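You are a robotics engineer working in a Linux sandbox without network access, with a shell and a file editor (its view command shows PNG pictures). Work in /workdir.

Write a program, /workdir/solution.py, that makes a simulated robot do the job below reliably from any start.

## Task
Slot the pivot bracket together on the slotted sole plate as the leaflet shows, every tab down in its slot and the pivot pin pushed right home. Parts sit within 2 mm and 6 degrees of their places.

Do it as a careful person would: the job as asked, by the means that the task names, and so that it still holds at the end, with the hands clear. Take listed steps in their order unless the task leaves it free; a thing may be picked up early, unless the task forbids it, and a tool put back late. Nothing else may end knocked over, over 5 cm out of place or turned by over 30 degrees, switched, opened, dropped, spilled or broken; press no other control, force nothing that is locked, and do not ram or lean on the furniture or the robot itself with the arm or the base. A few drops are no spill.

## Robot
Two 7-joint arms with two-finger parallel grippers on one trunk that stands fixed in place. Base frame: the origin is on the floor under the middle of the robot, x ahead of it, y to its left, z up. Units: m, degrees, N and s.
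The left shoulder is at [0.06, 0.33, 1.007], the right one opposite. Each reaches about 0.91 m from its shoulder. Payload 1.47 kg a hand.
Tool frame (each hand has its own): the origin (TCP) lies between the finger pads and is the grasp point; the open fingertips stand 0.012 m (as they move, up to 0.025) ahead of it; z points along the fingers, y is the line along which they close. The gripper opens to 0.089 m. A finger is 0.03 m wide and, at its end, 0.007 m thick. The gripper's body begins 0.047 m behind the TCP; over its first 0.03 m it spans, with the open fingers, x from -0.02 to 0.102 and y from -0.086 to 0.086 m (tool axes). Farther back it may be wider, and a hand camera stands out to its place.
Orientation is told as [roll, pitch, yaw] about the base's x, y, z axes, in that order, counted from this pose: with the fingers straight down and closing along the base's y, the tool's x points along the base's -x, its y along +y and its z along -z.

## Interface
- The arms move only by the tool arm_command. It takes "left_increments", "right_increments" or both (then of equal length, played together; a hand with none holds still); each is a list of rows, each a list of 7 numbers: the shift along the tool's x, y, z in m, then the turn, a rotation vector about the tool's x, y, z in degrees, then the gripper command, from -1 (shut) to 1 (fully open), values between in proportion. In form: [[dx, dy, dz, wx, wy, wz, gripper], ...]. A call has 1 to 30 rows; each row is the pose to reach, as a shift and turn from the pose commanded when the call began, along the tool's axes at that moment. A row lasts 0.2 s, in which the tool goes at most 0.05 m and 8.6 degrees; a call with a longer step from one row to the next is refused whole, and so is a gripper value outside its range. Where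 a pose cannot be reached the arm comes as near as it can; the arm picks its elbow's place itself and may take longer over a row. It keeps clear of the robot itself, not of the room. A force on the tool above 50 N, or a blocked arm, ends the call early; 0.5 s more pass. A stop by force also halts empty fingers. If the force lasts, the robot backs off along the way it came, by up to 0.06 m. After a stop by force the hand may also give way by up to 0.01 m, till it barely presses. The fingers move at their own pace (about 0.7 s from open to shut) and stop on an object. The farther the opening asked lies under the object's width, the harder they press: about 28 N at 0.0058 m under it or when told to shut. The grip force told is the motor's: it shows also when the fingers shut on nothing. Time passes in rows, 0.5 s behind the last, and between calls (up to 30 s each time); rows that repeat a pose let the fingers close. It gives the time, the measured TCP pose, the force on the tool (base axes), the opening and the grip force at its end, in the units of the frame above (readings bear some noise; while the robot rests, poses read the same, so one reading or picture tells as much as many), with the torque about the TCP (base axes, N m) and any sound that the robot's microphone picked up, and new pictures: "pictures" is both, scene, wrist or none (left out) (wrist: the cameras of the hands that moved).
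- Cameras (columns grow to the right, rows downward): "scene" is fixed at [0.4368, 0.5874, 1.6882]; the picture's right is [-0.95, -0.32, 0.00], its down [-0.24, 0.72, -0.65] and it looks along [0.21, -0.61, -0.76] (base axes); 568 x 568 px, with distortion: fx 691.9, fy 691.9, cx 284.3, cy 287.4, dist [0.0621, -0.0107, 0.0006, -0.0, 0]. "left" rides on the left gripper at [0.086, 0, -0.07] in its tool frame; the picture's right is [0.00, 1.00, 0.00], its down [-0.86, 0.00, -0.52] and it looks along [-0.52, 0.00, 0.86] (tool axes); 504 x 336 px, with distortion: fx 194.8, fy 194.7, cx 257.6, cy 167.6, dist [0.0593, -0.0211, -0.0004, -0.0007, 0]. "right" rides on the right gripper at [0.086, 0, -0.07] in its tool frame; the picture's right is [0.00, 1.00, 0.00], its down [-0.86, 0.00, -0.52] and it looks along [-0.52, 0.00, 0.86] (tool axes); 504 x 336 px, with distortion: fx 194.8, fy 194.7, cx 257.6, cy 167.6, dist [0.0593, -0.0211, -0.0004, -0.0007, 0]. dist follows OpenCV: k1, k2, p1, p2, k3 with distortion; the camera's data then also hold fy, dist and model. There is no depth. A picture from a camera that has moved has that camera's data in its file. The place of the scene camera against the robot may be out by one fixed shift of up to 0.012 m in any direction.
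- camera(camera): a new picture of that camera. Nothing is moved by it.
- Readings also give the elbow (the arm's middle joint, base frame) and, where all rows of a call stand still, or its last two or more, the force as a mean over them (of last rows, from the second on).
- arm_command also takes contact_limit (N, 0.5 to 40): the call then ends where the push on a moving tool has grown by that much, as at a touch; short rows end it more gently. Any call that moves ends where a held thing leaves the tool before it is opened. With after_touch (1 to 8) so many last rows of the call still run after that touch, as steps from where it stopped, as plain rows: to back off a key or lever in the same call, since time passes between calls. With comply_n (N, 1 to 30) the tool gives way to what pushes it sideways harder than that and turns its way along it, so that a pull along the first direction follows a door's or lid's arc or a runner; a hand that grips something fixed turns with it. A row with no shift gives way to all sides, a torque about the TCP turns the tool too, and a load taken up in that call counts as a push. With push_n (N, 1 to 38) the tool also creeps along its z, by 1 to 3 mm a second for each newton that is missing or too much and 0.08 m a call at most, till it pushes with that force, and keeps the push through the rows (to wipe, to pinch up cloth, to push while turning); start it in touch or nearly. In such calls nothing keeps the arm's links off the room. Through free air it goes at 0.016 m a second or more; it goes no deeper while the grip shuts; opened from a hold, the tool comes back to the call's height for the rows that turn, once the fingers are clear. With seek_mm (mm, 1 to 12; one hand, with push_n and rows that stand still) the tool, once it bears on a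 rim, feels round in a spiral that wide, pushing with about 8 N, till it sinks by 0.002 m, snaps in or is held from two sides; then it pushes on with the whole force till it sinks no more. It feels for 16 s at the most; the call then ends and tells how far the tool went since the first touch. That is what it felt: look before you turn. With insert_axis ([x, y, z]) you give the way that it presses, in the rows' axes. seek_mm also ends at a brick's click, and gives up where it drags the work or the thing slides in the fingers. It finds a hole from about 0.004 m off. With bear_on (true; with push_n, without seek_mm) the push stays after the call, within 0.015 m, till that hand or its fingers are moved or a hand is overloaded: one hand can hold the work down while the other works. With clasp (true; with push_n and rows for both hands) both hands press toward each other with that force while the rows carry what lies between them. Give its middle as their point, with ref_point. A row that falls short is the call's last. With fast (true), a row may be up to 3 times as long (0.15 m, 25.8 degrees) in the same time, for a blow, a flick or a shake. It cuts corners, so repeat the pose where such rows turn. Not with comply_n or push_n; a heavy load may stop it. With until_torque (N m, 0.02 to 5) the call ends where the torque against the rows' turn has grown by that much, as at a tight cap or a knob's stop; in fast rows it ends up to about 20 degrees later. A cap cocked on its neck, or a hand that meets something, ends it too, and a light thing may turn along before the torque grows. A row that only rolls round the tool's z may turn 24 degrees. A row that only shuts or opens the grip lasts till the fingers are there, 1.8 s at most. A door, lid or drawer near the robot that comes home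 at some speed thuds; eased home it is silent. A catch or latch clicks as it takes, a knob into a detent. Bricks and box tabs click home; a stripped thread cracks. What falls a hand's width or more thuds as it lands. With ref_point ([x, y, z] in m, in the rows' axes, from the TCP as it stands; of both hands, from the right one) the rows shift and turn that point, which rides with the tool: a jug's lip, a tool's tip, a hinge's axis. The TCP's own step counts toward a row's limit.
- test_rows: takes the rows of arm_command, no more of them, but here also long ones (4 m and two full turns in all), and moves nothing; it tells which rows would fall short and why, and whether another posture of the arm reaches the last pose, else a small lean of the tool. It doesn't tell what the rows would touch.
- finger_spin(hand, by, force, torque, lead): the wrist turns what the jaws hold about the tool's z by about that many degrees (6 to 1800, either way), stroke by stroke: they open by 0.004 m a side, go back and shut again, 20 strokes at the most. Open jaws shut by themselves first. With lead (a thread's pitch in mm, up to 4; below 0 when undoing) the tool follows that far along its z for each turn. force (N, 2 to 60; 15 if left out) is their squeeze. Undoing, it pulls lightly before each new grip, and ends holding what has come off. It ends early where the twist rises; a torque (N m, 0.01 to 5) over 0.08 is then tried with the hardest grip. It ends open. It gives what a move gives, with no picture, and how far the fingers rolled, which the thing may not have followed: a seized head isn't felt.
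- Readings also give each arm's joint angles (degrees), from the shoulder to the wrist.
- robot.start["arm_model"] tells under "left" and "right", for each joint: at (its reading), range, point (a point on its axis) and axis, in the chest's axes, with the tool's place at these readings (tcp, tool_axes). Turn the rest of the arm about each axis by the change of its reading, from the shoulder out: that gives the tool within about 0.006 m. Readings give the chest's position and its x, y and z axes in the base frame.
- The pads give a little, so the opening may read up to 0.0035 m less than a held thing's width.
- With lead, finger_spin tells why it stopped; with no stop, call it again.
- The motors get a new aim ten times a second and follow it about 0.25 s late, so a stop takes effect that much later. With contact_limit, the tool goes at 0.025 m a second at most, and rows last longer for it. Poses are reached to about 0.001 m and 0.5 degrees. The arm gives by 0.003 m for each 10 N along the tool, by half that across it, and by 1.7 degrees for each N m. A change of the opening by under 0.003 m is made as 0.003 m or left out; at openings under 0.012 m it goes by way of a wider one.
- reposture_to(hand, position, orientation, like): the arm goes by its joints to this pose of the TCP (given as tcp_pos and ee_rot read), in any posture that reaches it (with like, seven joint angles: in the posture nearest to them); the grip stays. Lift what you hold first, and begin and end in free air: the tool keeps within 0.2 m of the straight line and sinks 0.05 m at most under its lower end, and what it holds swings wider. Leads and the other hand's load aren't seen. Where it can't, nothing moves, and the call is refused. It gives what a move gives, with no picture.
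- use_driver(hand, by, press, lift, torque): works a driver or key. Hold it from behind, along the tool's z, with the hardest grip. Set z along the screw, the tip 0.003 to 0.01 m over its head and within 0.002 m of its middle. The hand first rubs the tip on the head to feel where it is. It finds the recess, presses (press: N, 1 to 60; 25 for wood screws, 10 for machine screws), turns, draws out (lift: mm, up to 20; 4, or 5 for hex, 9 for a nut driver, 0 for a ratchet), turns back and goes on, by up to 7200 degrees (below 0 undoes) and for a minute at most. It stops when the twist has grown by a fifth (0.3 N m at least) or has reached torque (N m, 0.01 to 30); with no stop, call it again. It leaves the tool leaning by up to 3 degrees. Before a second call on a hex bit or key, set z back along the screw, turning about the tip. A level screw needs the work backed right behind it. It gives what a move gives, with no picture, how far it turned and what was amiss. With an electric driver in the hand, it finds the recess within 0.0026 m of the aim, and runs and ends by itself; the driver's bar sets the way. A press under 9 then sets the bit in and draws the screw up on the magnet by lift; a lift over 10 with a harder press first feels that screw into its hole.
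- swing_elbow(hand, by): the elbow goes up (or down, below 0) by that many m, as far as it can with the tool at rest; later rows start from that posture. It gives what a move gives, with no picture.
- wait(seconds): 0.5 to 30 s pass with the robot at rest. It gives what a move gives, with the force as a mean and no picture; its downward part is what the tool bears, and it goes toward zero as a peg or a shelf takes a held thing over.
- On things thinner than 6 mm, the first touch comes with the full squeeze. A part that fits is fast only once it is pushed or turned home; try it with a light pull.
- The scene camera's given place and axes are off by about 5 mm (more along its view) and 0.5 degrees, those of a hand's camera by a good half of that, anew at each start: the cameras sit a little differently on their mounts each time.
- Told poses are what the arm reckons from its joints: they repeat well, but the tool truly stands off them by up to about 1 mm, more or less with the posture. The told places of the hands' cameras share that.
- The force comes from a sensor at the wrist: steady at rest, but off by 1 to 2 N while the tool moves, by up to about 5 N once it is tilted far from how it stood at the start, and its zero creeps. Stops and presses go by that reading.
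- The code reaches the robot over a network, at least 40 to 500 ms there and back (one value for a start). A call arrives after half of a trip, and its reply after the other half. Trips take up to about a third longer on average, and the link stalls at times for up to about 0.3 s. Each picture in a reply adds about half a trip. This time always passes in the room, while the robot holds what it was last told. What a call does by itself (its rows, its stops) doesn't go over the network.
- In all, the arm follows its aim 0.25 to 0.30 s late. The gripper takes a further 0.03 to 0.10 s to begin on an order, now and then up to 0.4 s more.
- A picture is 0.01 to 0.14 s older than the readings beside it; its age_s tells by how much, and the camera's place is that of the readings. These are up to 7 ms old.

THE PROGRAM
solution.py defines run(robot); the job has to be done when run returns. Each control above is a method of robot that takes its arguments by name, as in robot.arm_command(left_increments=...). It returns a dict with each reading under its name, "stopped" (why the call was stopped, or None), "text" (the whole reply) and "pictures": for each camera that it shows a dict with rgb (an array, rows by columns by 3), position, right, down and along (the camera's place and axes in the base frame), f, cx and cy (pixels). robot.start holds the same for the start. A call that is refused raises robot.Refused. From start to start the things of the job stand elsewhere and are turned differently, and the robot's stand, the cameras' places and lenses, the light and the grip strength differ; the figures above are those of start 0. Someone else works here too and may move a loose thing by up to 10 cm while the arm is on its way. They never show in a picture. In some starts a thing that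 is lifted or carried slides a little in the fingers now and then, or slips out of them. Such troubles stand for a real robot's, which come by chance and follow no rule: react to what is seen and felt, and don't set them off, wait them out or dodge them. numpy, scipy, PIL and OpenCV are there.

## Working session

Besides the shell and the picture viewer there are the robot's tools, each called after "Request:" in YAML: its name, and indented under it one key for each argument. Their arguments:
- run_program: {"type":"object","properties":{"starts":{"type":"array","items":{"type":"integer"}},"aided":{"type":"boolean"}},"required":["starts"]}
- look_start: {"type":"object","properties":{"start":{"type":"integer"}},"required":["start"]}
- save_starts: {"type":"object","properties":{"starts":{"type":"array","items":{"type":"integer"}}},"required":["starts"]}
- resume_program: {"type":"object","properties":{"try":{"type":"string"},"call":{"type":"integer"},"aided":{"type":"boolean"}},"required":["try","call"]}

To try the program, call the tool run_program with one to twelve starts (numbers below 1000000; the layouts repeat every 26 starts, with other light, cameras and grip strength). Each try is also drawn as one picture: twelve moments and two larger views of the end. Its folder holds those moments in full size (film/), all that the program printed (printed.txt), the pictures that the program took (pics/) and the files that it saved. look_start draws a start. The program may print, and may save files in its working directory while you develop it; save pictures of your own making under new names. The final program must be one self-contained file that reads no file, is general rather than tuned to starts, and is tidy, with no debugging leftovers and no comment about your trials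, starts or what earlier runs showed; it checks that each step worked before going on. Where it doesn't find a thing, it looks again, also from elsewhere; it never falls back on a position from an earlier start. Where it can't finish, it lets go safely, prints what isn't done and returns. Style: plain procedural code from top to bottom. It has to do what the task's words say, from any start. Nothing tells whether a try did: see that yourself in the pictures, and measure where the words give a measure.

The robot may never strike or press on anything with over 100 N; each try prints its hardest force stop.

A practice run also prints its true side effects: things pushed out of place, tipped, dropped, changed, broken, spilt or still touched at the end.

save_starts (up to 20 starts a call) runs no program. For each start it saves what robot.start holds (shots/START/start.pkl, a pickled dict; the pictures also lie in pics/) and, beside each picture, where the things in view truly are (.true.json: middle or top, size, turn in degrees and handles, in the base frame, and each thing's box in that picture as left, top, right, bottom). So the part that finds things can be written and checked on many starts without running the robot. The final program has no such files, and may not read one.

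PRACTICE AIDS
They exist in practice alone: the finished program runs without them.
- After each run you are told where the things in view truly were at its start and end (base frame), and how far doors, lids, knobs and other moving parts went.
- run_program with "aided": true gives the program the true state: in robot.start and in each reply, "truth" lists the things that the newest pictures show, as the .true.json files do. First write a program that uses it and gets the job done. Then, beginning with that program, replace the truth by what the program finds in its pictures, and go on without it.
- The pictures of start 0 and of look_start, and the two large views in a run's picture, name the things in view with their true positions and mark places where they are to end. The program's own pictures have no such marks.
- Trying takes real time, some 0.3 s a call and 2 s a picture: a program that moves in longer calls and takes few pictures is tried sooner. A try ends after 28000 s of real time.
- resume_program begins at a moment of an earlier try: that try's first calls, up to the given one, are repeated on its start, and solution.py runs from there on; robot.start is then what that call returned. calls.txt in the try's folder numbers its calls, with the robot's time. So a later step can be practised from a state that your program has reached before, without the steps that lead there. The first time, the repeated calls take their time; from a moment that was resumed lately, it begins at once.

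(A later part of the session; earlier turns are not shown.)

```bash
cd /workdir; ls; wc -l src/*.py; cat build.sh; cat src/a_geom.py src/b_shapes.py
```

```text
build.sh
cont.py
dev.py
e1.py
e2.py
e3.py
mkres.py
pics
q.py
runs
s0.py
s1.py
shots
solution.py
src
src_v24
start0
t1.py
t2.py
t3.py
t4.py
t5.py
t6.py
t7.py
t8.py
v
xlib.py
   91 src/a_geom.py
  141 src/b_shapes.py
  231 src/c_see.py
  302 src/d_move.py
  258 src/e_find.py
  123 src/f_plan.py
  189 src/g_handle.py
  116 src/h_plate.py
   81 src/y_main.py
   40 src/z_debug.py
 1572 total
cd /workdir; cat src/[a-y]_*.py > solution.py; [ "$1" = final ] || cat src/z_debug.py >> solution.py; python3 -m pyflakes solution.py 2>/dev/null; python3 -c "import solution"
"""Slots the pivot bracket together on its sole plate.

Order of the leaflet: sole plate, four bosses, two long ribs, two cross ribs,
deck, two cheeks, pivot pin. The parts are found by fitting their outlines to
the pictures of the hand cameras, and are felt into their slots.
Lengths are in m unless a name or comment says mm; poses are 4 x 4 matrices.
"""
import itertools

import cv2
import numpy as np
from scipy.optimize import least_squares, linear_sum_assignment
from scipy.spatial import ConvexHull, cKDTree
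from scipy.spatial.transform import Rotation

MM = 0.001
DEG = np.pi / 180
X, Y, Z = np.eye(3)


# ---------------------------------------------------------------- poses

def unit(v):
    v = np.asarray(v, float)
    return v / np.maximum(np.linalg.norm(v, axis=-1, keepdims=True), 1e-12)


def frame(axes, origin=(0, 0, 0)):
    pose = np.eye(4)
    pose[:3, :3], pose[:3, 3] = axes, origin
    return pose


def shift(*offset):
    return frame(np.eye(3), np.ravel(offset))


def turn(axis, degrees):
    return frame(cv2.Rodrigues(unit(axis) * degrees * DEG)[0])


def twist(six):
    """The pose for a shift (first three) and a rotation vector (last three)."""
    return frame(cv2.Rodrigues(np.array(six[3:], float))[0], six[:3])


def untwist(pose):
    return np.r_[pose[:3, 3], Rotation.from_matrix(pose[:3, :3]).as_rotvec()]


def inverse(pose):
    return frame(pose[:3, :3].T, -pose[:3, :3].T @ pose[:3, 3])


def carry(pose, points):
    return np.asarray(points, float) @ pose[:3, :3].T + pose[:3, 3]


def apart(a, b):
    """Distance (m) and angle (degrees) between two poses."""
    six = untwist(inverse(a) @ b)
    return np.linalg.norm(six[:3]), np.linalg.norm(six[3:]) / DEG


def heading(pose):
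    return np.arctan2(pose[1, 0], pose[0, 0]) / DEG


def tilt_of(pose):
    return np.arccos(np.clip(pose[2, 2], -1, 1)) / DEG


def flat_pose(x, y, z, yaw):
    return shift(x, y, z) @ turn(Z, yaw)


def levelled(pose, height):
    return flat_pose(*pose[:2, 3], height, heading(pose))


def between(a, b, share):
    six = untwist(inverse(a) @ b)
    return a @ twist(six * share)


def raised(pose, height):
    return shift(0, 0, height) @ pose


def six(a, b):
    return np.round(untwist(inverse(a) @ b) / [MM, MM, MM, DEG, DEG, DEG], 2)

# ---------------------------------------------------------------- shapes of the kit
# A solid is an outline (mm) drawn out along a third axis; a shape is a list of solids.

LYING = np.eye(3)
STANDING = np.array([X, Z, -Y]).T
END_ON = np.array([Y, Z, X]).T
CELL = 0.25


def arc(x, y, radius, start=0, end=360):
    steps = max(3, int(abs(end - start) / 15))
    angles = np.linspace(start, end, steps + 1)[:steps + (end - start != 360)] * DEG
    return list(zip(x + radius * np.cos(angles), y + radius * np.sin(angles)))


def oblong(x, y, length, width, corner=0):
    a, b = length / 2 - corner, width / 2 - corner
    corners = [(x + a, y + b), (x - a, y + b), (x - a, y - b), (x + a, y - b)]
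    if not corner:
        return corners
    return [p for k, c in enumerate(corners) for p in arc(*c, corner, 90 * k, 90 * k + 90)]


def mirrored(half):
    return half + [(-u, v) for u, v in half[::-1]]


def solid(loops, low, high, axes=LYING, round_=None, faces=(0, 1)):
    """Samples a solid's edges and draws its section, for fitting, sight lines and clearances."""
    loops = [np.array(loop, float) for loop in loops]
    points, tangents = [], []
    for loop in loops:
        steps = np.roll(loop, -1, 0) - loop
        ways = unit(steps)
        for start, step, way, before in zip(loop, steps, ways, np.roll(ways, 1, 0)):
            length = np.linalg.norm(step)
            sharp = way @ before < 0.8
            if sharp and high - low > 3:
                for share in (0.3, 0.5, 0.7):
                    points.append([*start, low + share * (high - low)])
                    tangents.append(Z)
            if sharp and length < 3:
                continue
            count = max(1, round(length / (2.5 if length < 40 else 4)))
            for share, face in itertools.product((np.arange(count) + 0.5) / count, faces):
                points.append([*(start + share * step), (low, high)[face]])
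                tangents.append([*way, 0])
    corner = loops[0].min(0) - 1
    size = np.ceil((loops[0].max(0) + 1 - corner) / CELL).astype(int)
    section = np.zeros(size[::-1], np.uint8)
    for k, loop in enumerate(loops):
        cv2.fillPoly(section, [np.round((loop - corner) / CELL * 16).astype(np.int32)], int(k == 0), shift=4)
    return dict(place=frame(axes), corner=corner, section=cv2.erode(section, np.ones((3, 3), np.uint8)) > 0,
                distance=cv2.distanceTransform(1 - section, cv2.DIST_L2, 5) * CELL,
                low=np.r_[loops[0].min(0), low], high=np.r_[loops[0].max(0), high], round=round_,
                points=np.array(points) @ axes.T * MM, tangents=np.array(tangents) @ axes.T)


def cylinder(radius, low, high, axes=LYING, bore=0, faces=(0, 1)):
    loops = [arc(0, 0, radius)] + ([arc(0, 0, bore)] if bore else [])
    return solid(loops, low, high, axes, radius, faces)


def block(x, y, z):
    """A box from its three ranges (mm)."""
    return solid([oblong(np.mean(x), np.mean(y), x[1] - x[0], y[1] - y[0])], *z, faces=(1,))


def moved(shape, pose):
    return [dict(body, place=pose @ body["place"], points=carry(pose, body["points"]),
                 tangents=body["tangents"] @ pose[:3, :3].T) for body in shape]


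def at_mm(x, y, z, yaw=0):
    return flat_pose(x * MM, y * MM, z * MM, yaw)


FOUR = [(1, 1), (-1, 1), (-1, -1), (1, -1)]
CHEEK_SLOTS = [oblong(20 * s, 0, 5.5, 30.5) for s in (1, -1)]
SHAPES = {
    "sole": [solid([oblong(0, 0, 220, 140, 6)] + CHEEK_SLOTS
                   + [arc(92 * a, 52 * b, 7.8) for a, b in FOUR]
                   + [oblong(36 * a, 22 * b, 20.5, 5.5) for a, b in FOUR]
                   + [oblong(60 * a, 44 * b, 5.5, 16.5) for a, b in FOUR], -6, 0, faces=(1,))],
    "boss": [cylinder(12, 0, 15, bore=4.5), cylinder(7.5, -5, 0, faces=(0,))],
    "long rib": [solid([mirrored([(26, 0), (26, -3.5), (27.5, -5), (44.5, -5), (46, -3.5), (46, 0), (80, 0),
                                  (80, 40), (64.3, 40), (62.8, 38.5), (62.8, 19.7), (57.2, 19.7),
                                  (57.2, 38.5), (55.7, 40), (48, 40), (48, 43.5), (46.5, 45), (33.5, 45),
                                  (32, 43.5), (32, 40)])], -2.5, 2.5, STANDING)],
    "cross rib": [solid([mirrored([(17.7, 0), (19.2, 1.5), (19.2, 20.3), (24.8, 20.3), (24.8, 1.5), (26.3, 0),
                                   (36, 0), (36, -3.5), (37.5, -5), (50.5, -5), (52, -3.5), (52, 0), (58, 0),
                                   (58, 10), (32, 40)])], -2.5, 2.5, STANDING)],
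    "deck": [solid([oblong(0, 0, 150, 60, 4)] + CHEEK_SLOTS
                   + [oblong(40 * a, 22 * b, 16.5, 5.5) for a, b in FOUR], 0, 6)],
    "cheek": [solid([[(-26, 0), (-15, 0), (-15, -48.5), (-13.5, -50), (13.5, -50), (15, -48.5), (15, 0), (26, 0)]
                     + arc(0, 30, 26, 0, 180), arc(0, 30, 8.4)], -2.5, 2.5, STANDING)],
    "pin": [cylinder(8, -65, 0, END_ON, faces=(0,)), cylinder(12, 0, 23.5, END_ON)],
    "rib rack": [block((-65, 65), y, (0, 20)) for y in ((-95, -78), (-72, -28), (-22, 22), (28, 72), (78, 95))],
    "cheek rack": [block((-75, 75), y, (0, 28)) for y in ((-22, -3), (3, 22))],
    "deck stand": [block((-60, 60), (-17, 17), (-22, 0))],
    "pin cradle": [block(x, y, (-24, 2)) for x in ((-62, -54), (-12, -4)) for y in ((-13, -9), (9, 13))],
}
PIN_PLAN = [solid([[(-66, -8), (0, -8), (0, -12), (24, -12), (24, 12), (0, 12), (0, 8), (-66, 8)]], -1, 0, faces=(1,))]

# Height of each thing's origin over the bench as it is laid out, and what belongs with it there.
STANDS = {"sole": 0.006, "boss": 0.005, "deck": 0.022, "pin": 0.024, "rib rack": 0, "cheek rack": 0}
WITH_IT = {"rib rack": [("cross rib", at_mm(0, -75, 11)), ("cross rib", at_mm(0, -25, 11)),
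                        ("long rib", at_mm(0, 25, 11)), ("long rib", at_mm(0, 75, 11))],
           "cheek rack": [("cheek", at_mm(-43, 0, 56)), ("cheek", at_mm(43, 0, 56))],
           "deck": [("deck stand", at_mm(0, 0, 0))], "pin": [("pin cradle", at_mm(0, 0, 0))]}

# Where the parts go, in the frame of the sole plate's top face, in the leaflet's order.
SEATS = {"boss": [at_mm(92 * a, 52 * b, 0) for a, b in FOUR],
         "long rib": [at_mm(0, 22, 0), at_mm(0, -22, 0)],
         "cross rib": [at_mm(60, 0, 0, 90), at_mm(-60, 0, 0, 90)],
         "deck": [at_mm(0, 0, 40)],
         "cheek": [at_mm(20, 0, 46, 90), at_mm(-20, 0, 46, 90)],
         "pin": [at_mm(22.5, 0, 76), at_mm(-22.5, 0, 76, 180)]}
NEEDED = {"boss": 4, "long rib": 2, "cross rib": 2, "deck": 1, "cheek": 2, "pin": 1}
THICKNESS = {"boss": 0.024, "long rib": 0.005, "cross rib": 0.005, "deck": 0.06, "cheek": 0.005, "pin": 0.024}


# A boss comes to rest upright, on the edges of spigot and flange, on its side or upside down.
BOSS_TILTS = np.array([0, 42, 90, 180])
BOSS_MIDDLE = np.array([0, 0, 0.0075])


def outline(name):
    return np.vstack([body["points"] for body in SHAPES[name]])


def twins(name, pose):
    """The poses in which the part is just the same."""
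    return [pose @ turn(Z, yaw) for yaw in range(0, 360, {"boss": 15, "pin": 360}.get(name, 180))]


def resting_boss(spot, yaw, tilt):
    """The pose of a boss that rests on this spot with its top tilted toward the yaw."""
    pose = turn(Z, yaw) @ turn(Y, tilt) @ shift(-BOSS_MIDDLE)
    return shift(spot - carry(pose, outline("boss"))[:, 2].min() * Z) @ pose
```

```bash
cd /workdir; cat src/c_see.py src/d_move.py
```

```text
# ---------------------------------------------------------------- cameras and edge fitting

def project(view, points):
    """Pixels of base-frame points, and whether they lie well inside the picture."""
    local = carry(inverse(view["pose"]), points)
    depth = np.maximum(local[..., 2], 1e-3)
    x, y = np.clip(local[..., 0] / depth, -2, 2), np.clip(local[..., 1] / depth, -2, 2)
    k1, k2, p1, p2, k3 = view["dist"]
    r2 = np.minimum(x * x + y * y, 3)
    gain = 1 + r2 * (k1 + r2 * (k2 + r2 * k3))
    u = view["f"][0] * (x * gain + 2 * p1 * x * y + p2 * (r2 + 2 * x * x)) + view["c"][0]
    v = view["f"][1] * (y * gain + p1 * (r2 + 2 * y * y) + 2 * p2 * x * y) + view["c"][1]
    rows, cols = view["rgb"].shape[:2]
    inside = (depth > 0.02) & (u > 3) & (u < cols - 4) & (v > 3) & (v < rows - 4)
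    return np.stack([u, v], -1), inside


def make_view(picture):
    """A picture with its camera's data; the pose's axes are right, down and along."""
    u, _, vt = np.linalg.svd(np.array([picture["right"], picture["down"], picture["along"]], float).T)
    rgb = np.asarray(picture["rgb"], np.float32)
    return dict(pose=frame(u @ vt, picture["position"]), rgb=rgb, tone=16 * np.sqrt(rgb + 12),
                f=(picture["f"], picture.get("fy", picture["f"])), c=(picture["cx"], picture["cy"]),
                dist=picture.get("dist", np.zeros(5)), free=np.ones(rgb.shape[:2], bool), hand=None)


def sample(image, pixels):
    grid = pixels.astype(np.float32).reshape(len(pixels), -1, 2)
    values = cv2.remap(image, grid[..., 0], grid[..., 1], cv2.INTER_CUBIC, borderMode=cv2.BORDER_REPLICATE)
    return values.reshape(pixels.shape[:-1] + image.shape[2:])


def hidden(eye, points, things):
    """Which points one of the things, each a (shape, pose), hides from the eye."""
    blocked = np.zeros(len(points), bool)
    for shape, pose in things:
        for body in shape:
            local = inverse(pose @ body["place"])
            start = carry(local, eye) / MM
            way = carry(local, points) / MM - start
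            way[np.abs(way) < 1e-9] = 1e-9
            a, b = (body["low"] + 0.2 - start) / way, (body["high"] - 0.2 - start) / way
            enter = np.maximum(np.minimum(a, b).max(1), 0)
            leave = np.minimum(np.maximum(a, b).min(1), 1)
            hit = np.flatnonzero((leave > enter) & ~blocked)
            along = enter[hit, None] + (leave - enter)[hit, None] * np.linspace(0, 1, 20)
            cells = np.round((start[:2] + along[..., None] * way[hit, None, :2] - body["corner"]) / CELL).astype(int)
            blocked[hit] = body["section"][cells[..., 1], cells[..., 0]].any(1)
    return blocked


def visible_edges(view, shape, pose, others=()):
    """Points on the edges that this view should show, and their directions (part's frame)."""
    eye = view["pose"][:3, 3]
    points, tangents = [b["points"] for b in shape], [b["tangents"] for b in shape]
    for body in shape:
        if body["round"]:
            local = carry(inverse(pose @ body["place"]), eye) / MM
            spread = np.arccos(min(1, body["round"] / np.hypot(*local[:2])))
            levels = np.arange(body["low"][2] + 1.5, body["high"][2] - 1, 2)
            for angle in np.arctan2(local[1], local[0]) + np.array([spread, -spread]):
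                rim = body["round"] * np.array([np.cos(angle), np.sin(angle)])
                points.append(carry(body["place"], np.array([[*rim, level] for level in levels]) * MM))
                tangents.append(np.tile(body["place"][:3, 2], (len(levels), 1)))
    points, tangents = np.vstack(points), np.vstack(tangents)
    world = carry(pose, points)
    pixels, keep = project(view, world)
    at = np.round(pixels[keep]).astype(int)
    keep[keep] = view["free"][at[:, 1], at[:, 0]]
    keep[keep] = ~hidden(eye, world[keep], [(shape, pose), *others])
    return points[keep], tangents[keep]


def edge_normals(view, world, ways):
    pixels = project(view, world)[0]
    along = unit(project(view, world + ways * 1e-4)[0] - pixels)
    return pixels, along, along[:, ::-1] * [1, -1]


def find_edges(view, pose, points, tangents, reach):
    """Looks up to `reach` pixels across each edge: the pixel found, the edge's normal, a weight."""
    pixels, along, across = edge_normals(view, carry(pose, points), tangents @ pose[:3, :3].T)
    steps = np.arange(-np.ceil(reach) - 1, np.ceil(reach) + 1.1, 0.5)
    grid = (pixels[:, None, None] + steps[:, None, None] * across[:, None, None]
            + np.array([-1, 0, 1])[:, None] * along[:, None, None])
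    profile = sample(view["tone"], grid).mean(2)
    slope = np.linalg.norm(profile[:, 2:] - profile[:, :-2], axis=2)
    left, mid, right = slope[:, :-2], slope[:, 1:-1], slope[:, 2:]
    merit = ((mid >= left) & (mid > right)) * mid ** 0.7 * np.exp(-(steps[2:-2] / reach) ** 2)
    best, row = merit.argmax(1), np.arange(len(points))
    left, mid, right = left[row, best], mid[row, best], right[row, best]
    offset = steps[2:-2][best] + np.clip(0.25 * (right - left) / np.maximum(2 * mid - left - right, 1e-6), -0.25, 0.25)
    weight = (merit[row, best] > 0) * np.clip((mid - 3) / 9, 0, 1)
    return pixels + offset[:, None] * across, across, weight


def fit(shape, pose, views, slack, reaches=(6, 4, 2.5, 1.5, 1.2), others=(), prior=None):
    """Moves a shape onto its edges in the views.

    slack: how far it may stray from the prior along (mm) and about (degrees) its own axes.
    Gives the pose, the share of its visible edges that were found there (match), their
    number (count) and the information matrix.
    """
    prior = pose if prior is None else prior
    stiffness = 1 / (np.maximum(slack, 1e-4) * [MM, MM, MM, DEG, DEG, DEG]) ** 2
    for reach in reaches:
        seen = []
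        for view in views:
            points, tangents = visible_edges(view, shape, pose, others)
            if len(points):
                seen.append((view, points, *find_edges(view, pose, points, tangents, reach)))
        if not seen:
            return dict(pose=pose, match=0, count=0, information=np.diag(stiffness))
        for _ in range(4):
            normal, pull = np.diag(stiffness), -stiffness * untwist(inverse(prior) @ pose)
            agree = []
            for view, points, found, across, weight in seen:
                world = carry(pose, points)
                pixels = project(view, world)[0]
                miss = ((found - pixels) * across).sum(1)
                gain = np.stack([((project(view, world + 1e-5 * axis)[0] - pixels) * across).sum(1) / 1e-5
                                 for axis in pose[:3, :3].T], 1)
                rows = np.hstack([gain, np.cross(points, gain)])
                trust = weight / (1 + (miss / (0.35 * reach)) ** 2) ** 2 / (0.4 * reach) ** 2
                normal += rows.T @ (rows * trust[:, None])
                pull += rows.T @ (miss * trust)
                agree.append(weight * np.exp(-miss ** 2))
            pose = pose @ twist(np.linalg.solve(normal, pull))
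    agree = np.concatenate(agree)
    return dict(pose=pose, match=agree.mean(), count=len(agree), information=normal)


def edge_field(views, xs, ys, height):
    """Edge directions on a level plane as doubled-angle vectors, averaged over the views."""
    grid = np.stack([*np.meshgrid(xs, ys), np.full((len(ys), len(xs)), height)], -1)
    total, seen = np.zeros((len(ys), len(xs), 2), np.float32), np.zeros((len(ys), len(xs)), np.float32)
    for view in views:
        pixels, inside = project(view, grid)
        pixels = pixels.astype(np.float32)
        inside &= cv2.remap(view["free"].astype(np.uint8), pixels, None, cv2.INTER_NEAREST) > 0
        flat = cv2.remap(view["tone"], cv2.resize(pixels, None, fx=2, fy=2), None, cv2.INTER_LINEAR)
        flat = cv2.GaussianBlur(flat, (0, 0), 0.7)
        gx, gy = cv2.Sobel(flat, cv2.CV_32F, 1, 0) / 8, cv2.Sobel(flat, cv2.CV_32F, 0, 1) / 8
        field = np.dstack([(gx * gx - gy * gy).sum(2), 2 * (gx * gy).sum(2)])
        field /= (gx * gx + gy * gy).sum(2)[..., None] + 25
        total += cv2.resize(field, inside.shape[::-1], interpolation=cv2.INTER_AREA) * inside[..., None]
        seen += inside
    return total / np.maximum(seen, 1)[..., None]


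def search(shape, views, height, region, yaws, count=4):
    """The likeliest level poses of a shape, by its edges as seen from above, best first."""
    cell = 0.002
    points, tangents = np.vstack([b["points"] for b in shape]), np.vstack([b["tangents"] for b in shape])
    keep = (np.abs(tangents[:, 2]) < 0.01) & ~hidden(np.array([0, 0, 50.0]), points, [(shape, np.eye(4))])
    points, tangents = points[keep], tangents[keep]
    half = int(np.hypot(points[:, 0], points[:, 1]).max() / cell) + 2
    xs, ys = (np.arange(low - half * cell, high + half * cell, cell) for low, high in region)
    levels = np.round(points[:, 2] / MM)
    fields = {level: edge_field(views, xs, ys, height + level * MM)
              for level in set(levels) if (levels == level).mean() > 0.1}
    best = np.full((len(ys) - 2 * half, len(xs) - 2 * half), -np.inf)
    best_yaw = np.zeros_like(best)
    for yaw in yaws:
        cells = np.round(carry(turn(Z, yaw), points)[:, :2] / cell).astype(int) + half
        doubled = 2 * (np.arctan2(tangents[:, 1], tangents[:, 0]) + (yaw + 90) * DEG)
        score = 0
        for level, field in fields.items():
            stencil, on = np.zeros((2 * half + 1, 2 * half + 1, 2), np.float32), levels == level
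            stencil[cells[on, 1], cells[on, 0]] = np.c_[np.cos(doubled[on]), np.sin(doubled[on])]
            score = score + cv2.matchTemplate(field, stencil, cv2.TM_CCORR) / np.square(stencil).sum()
        best_yaw[score > best] = yaw
        best = np.maximum(best, score)
    poses = []
    for _ in range(count):
        row, col = np.unravel_index(best.argmax(), best.shape)
        poses.append(flat_pose(xs[col + half], ys[row + half], height, best_yaw[row, col]))
        best[max(0, row - 4):row + 5, max(0, col - 4):col + 5] = -np.inf
    return poses


def brass(view):
    """Pixels that are far yellower than the bench."""
    rgb = cv2.GaussianBlur(view["rgb"], (0, 0), 0.7)
    ratio = (rgb[..., 2] + 8) / (rgb[..., 1] + 8)
    bright = rgb[..., 0] > 60
    return (ratio < 0.5 * np.median(ratio[bright & view["free"]])) & bright & (rgb[..., 1] > 0.45 * rgb[..., 0]) & view["free"]


def on_level(view, pixels, height):
    """Where the sight lines of these pixels meet a level plane."""
    (fx, fy), (cx, cy) = view["f"], view["c"]
    lens = np.array([[fx, 0, cx], [0, fy, cy], [0, 0, 1]])
    flat = cv2.undistortPoints(np.reshape(pixels, (-1, 1, 2)).astype(float), lens, np.array(view["dist"], float))
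    ways = np.c_[flat[:, 0], np.ones(len(flat))] @ view["pose"][:3, :3].T
    eye = view["pose"][:3, 3]
    return eye + ways * ((height - eye[2]) / np.minimum(ways[:, 2], -1e-3))[:, None]


def finger_tip(width):
    """How far the fingertips stand ahead of the TCP at this opening."""
    return np.interp(width, [0, 0.012, 0.03, 0.05, 0.07, 0.089], [0.0246, 0.0253, 0.0251, 0.0229, 0.0187, 0.0123])


def gripper_lumps(width):
    """The hand as convex lumps, each given by its corners in the tool frame."""
    gap, tip = width / 2 / MM, finger_tip(width) / MM
    elbow_y, elbow_z = np.interp(gap, [0, 6, 18, 45], [54, 60, 70, 88]), np.interp(gap, [0, 18, 45], [-39, -50, -72])
    lumps = []
    for side in (1, -1):
        for half, outline in ((15, [(gap, tip), (gap + 7, tip), (gap + 7, tip - 42), (gap, tip - 42)]),
                              (9, [(gap, tip - 8), (gap + 14, tip - 8), (gap + 14, tip - 42), (gap, tip - 42)]),
                              (15, [(gap + 1, tip - 40), (gap + 16, tip - 42), (elbow_y, elbow_z + 4),
                                    (elbow_y - 4, elbow_z - 14), (50, -85), (min(gap + 1, 18), -50)])):
            lumps.append([(x, side * y, z) for x in (half, -half) for y, z in outline])
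    lumps.append([(a * x, b * y, z) for a, b in FOUR for x, y, z in ((22, 50, -47), (36, 50, -160))])
    lumps.append(list(itertools.product((-59, -30), (-25, 25), (-126, -85))))
    lumps.append([(x, y, z) for y in (-14, 14) for x, z in ((78, -77), (101, -66), (114, -89), (91, -103))])
    lumps.append([(x, y, z) for y in (-5, 5) for x, z in ((34, -133), (34, -122), (85, -91), (90, -100))])
    lumps.append([(44 * np.cos(a), 44 * np.sin(a), z) for a in np.arange(8) * np.pi / 4 for z in (-160, -290)])
    return [np.array(lump, float) * MM for lump in lumps]


def mask_lumps(view, tool, lumps):
    """Marks the pixels that these lumps of a hand cover."""
    covered = np.zeros(view["free"].shape, np.uint8)
    for lump in lumps:
        hull = cv2.convexHull(np.round(project(view, carry(tool, lump))[0]).astype(np.int32))
        cv2.fillConvexPoly(covered, hull, 1)
    view["free"] &= cv2.dilate(covered, np.ones((7, 7), np.uint8)) == 0

# ---------------------------------------------------------------- the robot

HANDS = ("left", "right")
DOWN = frame(np.diag([1.0, -1, -1]))
FULL_OPENING = 0.089
LONGEST_REACH = 0.642
MOUNT = frame(np.array([Y, -unit([0.8556, 0, 0.5176]), unit([-0.5176, 0, 0.8556])]).T, (0.086, 0, -0.07))
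state = {}


def begin(robot):
    state.clear()
    state.update(robot=robot, reading=robot.start, things=[], held={}, arm={}, bench=0.74, side_fence=-0.45, far_fence=0.82,
                 mount={hand: MOUNT for hand in HANDS}, opening={hand: FULL_OPENING for hand in HANDS})
    for hand in HANDS:
        model = robot.start["arm_model"][hand]
        joints = np.array(model["point"]) + robot.start["chest position"]
        to_tcp = np.array(model["tcp"]) - model["point"][4]
        length = to_tcp @ unit(model["axis"][6])
        forearm = joints[4] - joints[3]
        state["arm"][hand] = dict(shoulder=joints[0], upper=np.linalg.norm(joints[3] - joints[0]), fore=np.linalg.norm(forearm),
                                  kink=np.arccos(abs(unit(forearm) @ unit(model["axis"][4]))),
                                  wrist_offset=np.sqrt(to_tcp @ to_tcp - length ** 2), tool_length=abs(length))


def tool_pose(hand):
    told = Rotation.from_euler("xyz", state["reading"][hand + "_ee_rot"], degrees=True).as_matrix()
    return frame(told @ np.diag([-1.0, 1, -1]), state["reading"][hand + "_tcp_pos"])


def finger_gap(hand):
    return state["reading"][hand + "_gripper_width"]


def to_wrist(hand, pose):
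    """The line from the shoulder to the wrist that this tool pose needs."""
    arm, ahead = state["arm"][hand], pose[:3, 2]
    way = pose[:3, 3] - arm["tool_length"] * ahead - arm["shoulder"]
    return way - arm["wrist_offset"] * unit(way - (way @ ahead) * ahead)


def stretch(hand, pose):
    return np.linalg.norm(to_wrist(hand, pose))


def wrist_and_elbow(hand, pose):
    """With the elbow up: the wrist's bend (degrees; it flips over at zero) and the elbow's place."""
    arm, way = state["arm"][hand], to_wrist(hand, pose)
    distance, along = np.linalg.norm(way), unit(way)
    up = unit(Z - along[2] * along)
    dip = np.arccos(min(1, (distance ** 2 + arm["fore"] ** 2 - arm["upper"] ** 2) / (2 * distance * arm["fore"])))
    bend = np.arcsin(-pose[:3, 2] @ (np.cos(dip + arm["kink"]) * up + np.sin(dip + arm["kink"]) * along))
    return bend / DEG, arm["shoulder"] + way - arm["fore"] * (np.cos(dip) * along - np.sin(dip) * up)


def bearing(hand, point):
    way = np.asarray(point) - state["arm"][hand]["shoulder"]
    return np.arctan2(way[1], way[0]) / DEG


def lean_and_spin(hand, pose):
    """The tool's lean from straight down (rotation vector) and its roll from camera-outward (degrees)."""
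    axis = np.cross(-Z, pose[:3, 2])
    lean = unit(axis) * np.arccos(np.clip(-pose[2, 2], -1, 1))
    yaw = heading(twist(np.r_[0, 0, 0, -lean]) @ pose)
    return lean, (yaw - bearing(hand, pose[:3, 3]) + 180) % 360 - 180


def tool_at(hand, point, spin=0, lean=(0, 0, 0)):
    return twist(np.r_[point, lean]) @ turn(Z, bearing(hand, point) + spin) @ DOWN


def outward(hand, point, out, aside=0):
    """The lean that points the fingers away from the shoulder and to its left, by so many degrees."""
    return carry(turn(Z, bearing(hand, point)), [aside * DEG, -out * DEG, 0])


def arm_cost(hand, tools):
    """How awkward these tool poses are for the arm; infinite where it cannot take one of them safely."""
    spare = LONGEST_REACH - max(stretch(hand, tool) for tool in tools)
    spin = abs(lean_and_spin(hand, tools[0])[1]) if spare > 0 else np.inf
    if spin > 150:
        return np.inf
    bends, elbows = zip(*(wrist_and_elbow(hand, tool) for tool in tools))
    if min(bends) < 14 or min(elbow[1] for elbow in elbows) < state["side_fence"] + 0.085:
        return np.inf
    return (spin / 130) ** 4 + (spin / 200) ** 2 + 2 * max(0, 1 - spare / 0.04) ** 2 + max(0, 2 - min(bends) / 15) ** 2


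def within_reach(hand, pose):
    """The pose, leant outward about the TCP as far as the arm needs to get there."""
    for out in range(50):
        leant = twist(np.r_[pose[:3, 3], outward(hand, pose[:3, 3], out)]) @ frame(pose[:3, :3])
        if stretch(hand, leant) <= LONGEST_REACH:
            break
    return leant


def send(paths, aim=None, **options):
    """One call: takes each hand through its poses. Returns why it stopped early, or None.

    aim: the pose that was last commanded, where a touch has kept the tool from reaching it.
    """
    for hand, poses in paths.items():
        origin = inverse(tool_pose(hand) if aim is None else aim)
        grip = float(np.clip(2 * state["opening"][hand] / FULL_OPENING - 1, -1, 1))
        options[hand + "_increments"] = [[*(untwist(origin @ pose) / [1, 1, 1, DEG, DEG, DEG]).tolist(), grip]
                                         for pose in poses]
    state["reading"] = state["robot"].arm_command(**options)
    return state["reading"]["stopped"]


def follow(hand, corners, step=0.035, **options):
    """Goes through the poses in straight lines. Returns why it stopped early, or None."""
    poses, last = [], tool_pose(hand)
    for corner in corners:
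        distance, angle = apart(last, corner)
        count = int(max(distance / step, angle / 7)) + 1
        poses += [between(last, corner, (k + 1) / count) for k in range(count)]
        last = corner
    for first in range(0, len(poses), 30):
        distance, angle = apart(tool_pose(hand), poses[first])
        stopped = "fell behind" if distance > 0.049 or angle > 8.5 else send({hand: poses[first:first + 30]}, **options)
        if stopped:
            return stopped
    return None


def set_fingers(openings):
    state["opening"].update(openings)
    return send({hand: [tool_pose(hand)] * 2 for hand in openings})


def rest():
    state["reading"] = state["robot"].wait(seconds=0.5)


def look(hand):
    """A picture of the hand's camera, placed by the tool's pose and the camera's mount."""
    view = make_view(state["robot"].camera(camera=hand)["pictures"][hand])
    tool = tool_pose(hand)
    view.update(hand=hand, tool=tool, pose=tool @ state["mount"][hand])
    mask_lumps(view, tool, gripper_lumps(finger_gap(hand))[:7])
    return view


# ---------------------------------------------------------------- keeping clear

def hand_points(width):
    """Points all over the hand's surface, in the tool frame."""
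    key = "hand %d" % round(width / MM)
    if key not in state:
        points = []
        for lump in gripper_lumps(width):
            for a, b, c in lump[ConvexHull(lump).simplices]:
                count = int(max(np.linalg.norm([b - a, c - a, c - b], axis=1)) / 0.004) + 1
                u, v = np.array([(i, j) for i in range(count + 1) for j in range(count + 1 - i)]).T / count
                points.append(a + u[:, None] * (b - a) + v[:, None] * (c - a))
        points = np.vstack(points)
        spacing = np.where(points[:, 2:] > -0.02, 0.003, np.where(points[:, 2:] > -0.13, 0.006, 0.02))
        state[key] = points[np.unique(np.c_[np.round(points / spacing), spacing], axis=0, return_index=True)[1]]
    return state[key]


def others_than(*left_out):
    """(shape, pose) of the things that are known to stand on the bench."""
    return [(SHAPES[thing["name"]], thing["pose"]) for thing in state["things"]
            if thing["known"] and not any(thing is other for other in left_out)]


def distances(points, things, far):
    """How far each point is from the nearest of the things, up to `far`."""
    least = np.full(len(points), far)
    low = np.flatnonzero(points[:, 2] < max([pose[2, 3] for _, pose in things], default=0) + 0.06 + far)
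    for shape, pose in things:
        near = low[np.abs(points[low, :2] - pose[:2, 3]).max(1) < 0.135 + far]
        for body in shape if len(near) else ():
            local = carry(inverse(pose @ body["place"]), points[near]) / MM
            boxed = np.clip(local, body["low"], body["high"])
            cells = np.round((boxed[:, :2] - body["corner"]) / CELL).astype(int)
            beside = body["distance"][cells[:, 1], cells[:, 0]]
            least[near] = np.minimum(least[near], np.hypot(np.linalg.norm(local - boxed, axis=1), beside) * MM)
    return least


def clearance(points, things, far=0.03):
    """The least distance from the points to the things and the bench, up to `far`."""
    return min(points[:, 2].min() - state["bench"], distances(points, things, far).min())


def fence_room(points):
    """Room to the wall beside the kit and to the leaflet, which leans back behind the farthest thing."""
    ahead = state["far_fence"] + 0.55 * (points[:, 2] - state["bench"]) - points[:, 0]
    return min(ahead.min(), points[:, 1].min() - state["side_fence"])


def moving_points(hand):
    points = hand_points(max(finger_gap(hand), state["opening"][hand]))
    if hand in state["held"]:
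        part, in_hand = state["held"][hand]
        points = np.vstack([points, carry(in_hand, outline(part["name"]))])
    return points


def swing(hand, start, goal, height):
    """Poses from above the start to above the goal, no lower than the height, never past the wrist's stop."""
    (lean_a, spin_a), (lean_b, spin_b) = lean_and_spin(hand, start), lean_and_spin(hand, goal)
    a, b = (np.r_[pose[:2, 3], max(pose[2, 3], height)] for pose in (start, goal))
    degrees = np.hypot(abs(spin_b - spin_a) + abs(bearing(hand, a) - bearing(hand, b)), np.linalg.norm(lean_b - lean_a) / DEG)
    count = int(max(np.linalg.norm(b - a) / 0.03, degrees / 6.5)) + 1
    return [within_reach(hand, tool_at(hand, a + (b - a) * share, spin_a + (spin_b - spin_a) * share,
                                       lean_a + (lean_b - lean_a) * share)) for share in np.linspace(0, 1, count + 1)]


def move(hand, corners, step=0.035):
    stopped = follow(hand, corners, step)
    distance, angle = apart(tool_pose(hand), corners[-1])
    if stopped or distance > 0.012 or angle > 5:
        raise RuntimeError("a move was cut short (%s)" % (stopped or "out of reach").split(";")[0])


def travel(hand, goal):
    """Up, across at the lowest height that clears everything, and down to the goal."""
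    start, things, points = tool_pose(hand), others_than(), moving_points(hand)
    for height in min(start[2, 3], goal[2, 3]) + np.arange(0, 0.25, 0.015):
        across = swing(hand, start, goal, height)
        if all(clearance(carry(pose, points), things) > 0.014 for pose in across):
            break
    move(hand, across + [goal])
    if apart(tool_pose(hand), goal)[0] > 0.002:
        move(hand, [goal])


def carrying_legs(hand, start, goal):
    """Two level stretches of tool poses that take the held part from over the start to over the goal.

    The way is kept low, short and off the bosses, so that a part that slips does not fall far or on them.
    """
    part, in_hand = state["held"][hand]
    things, points, body = others_than(), moving_points(hand), outline(part["name"])
    bosses = np.array([pose[:2, 3] for shape, pose in things if shape is SHAPES["boss"]] + [(0, 0)])
    margin, shyness = (0.005, 4) if part["name"] == "boss" else (0.008, 0.5)
    first, last = start @ in_hand, goal @ in_hand
    yaw = np.diff([bearing(hand, tool[:3, 3]) + lean_and_spin(hand, tool)[1] for tool in (start, goal)])[0]
    tip = untwist(turn(Z, -yaw) @ frame(last[:3, :3] @ first[:3, :3].T))
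    a, b = first[:3, 3] * [1, 1, 0], last[:3, 3] * [1, 1, 0]
    ways = []
    for share, aside in [(0.5, 0), *itertools.product((0.15, 0.5, 0.85), (0.025, -0.025, 0.05, -0.05, 0.08, -0.08, 0.12, -0.12))]:
        via = a + share * (b - a) + aside * unit(np.cross(Z, b - a))
        legs, length = [], 0
        for begin, end, since, until in ((a, via, 0, share), (via, b, share, 1)):
            distance = np.linalg.norm(end - begin)
            count = int(max(distance / 0.008, (until - since) * np.hypot(yaw, np.linalg.norm(tip) / DEG) / 3)) + 2
            legs.append([shift(point) @ turn(Z, yaw * done) @ twist(tip * done) @ frame(first[:3, :3])
                         for point, done in zip(np.linspace(begin, end, count), np.linspace(since, until, count))])
            gaps = [np.linalg.norm(carry(pose, body[::5])[:, None, :2] - bosses, axis=2).min() for pose in legs[-1]]
            length += distance * (1 + shyness * np.mean(np.array(gaps) < 0.024))
        ways += [((length + 0.03) * (rise + 0.025), max(first[2, 3], last[2, 3]) + rise, legs) for rise in np.arange(0, 0.13, 0.006)]
    for _, height, legs in sorted(ways, key=lambda way: way[0]):
        legs = [[raised(pose, height) @ inverse(in_hand) for pose in leg] for leg in legs]
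        tools = legs[0] + legs[1]
        if all(stretch(hand, tool) < LONGEST_REACH + 0.003 and clearance(carry(tool, points), things, 0.012) > margin
               for first_of in (0, 2, 1, 3) for tool in tools[first_of::4]):
            return legs
    return [swing(hand, start, goal, max(start[2, 3], goal[2, 3]) + 0.08)]


def carry_to(hand, goal, lift):
    """Lifts the held part by so much at least and brings the tool to the goal."""
    start = raised(tool_pose(hand), lift)
    legs = carrying_legs(hand, start, goal)
    print("   carry rise %.0f end %.0f len %.0f of %.0f" % ((legs[0][0][2, 3] - start[2, 3]) / MM, (legs[-1][-1][2, 3] - goal[2, 3]) / MM,
          sum(apart(l[0], l[-1])[0] for l in legs) / MM, apart(start, goal)[0] / MM), len(legs))
    move(hand, [start, legs[0][0]], step=0.01)
    for leg in legs:
        move(hand, leg[2:-1:2] + leg[-1:], step=0.018)
    if apart(tool_pose(hand), goal)[0] > 0.002:
        move(hand, [goal], step=0.012)


def home_pose(hand):
    return tool_at(hand, (0.44, 0.36 if hand == "left" else -0.3, state["bench"] + 0.25))


def unwind(hand):
    """Takes the arm home by its joints, into its plain posture: elbow up and clear of the wall, camera outward."""
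    pose = home_pose(hand)
    angles = Rotation.from_matrix(pose[:3, :3] @ np.diag([-1.0, 1, -1])).as_euler("xyz", degrees=True)
    state["reading"] = state["robot"].reposture_to(hand=hand, position=pose[:3, 3].tolist(), orientation=angles.tolist(),
                                                   like=[8, -15, -6, 125, 0, 70, 0])


def park(hand):
    pose = tool_pose(hand)
    if apart(pose, home_pose(hand))[0] > 0.02:
        follow(hand, [within_reach(hand, raised(pose, max(0, state["bench"] + 0.21 - pose[2, 3])))])
        unwind(hand)


def other_hand(hand):
    return HANDS[hand == "left"]
```

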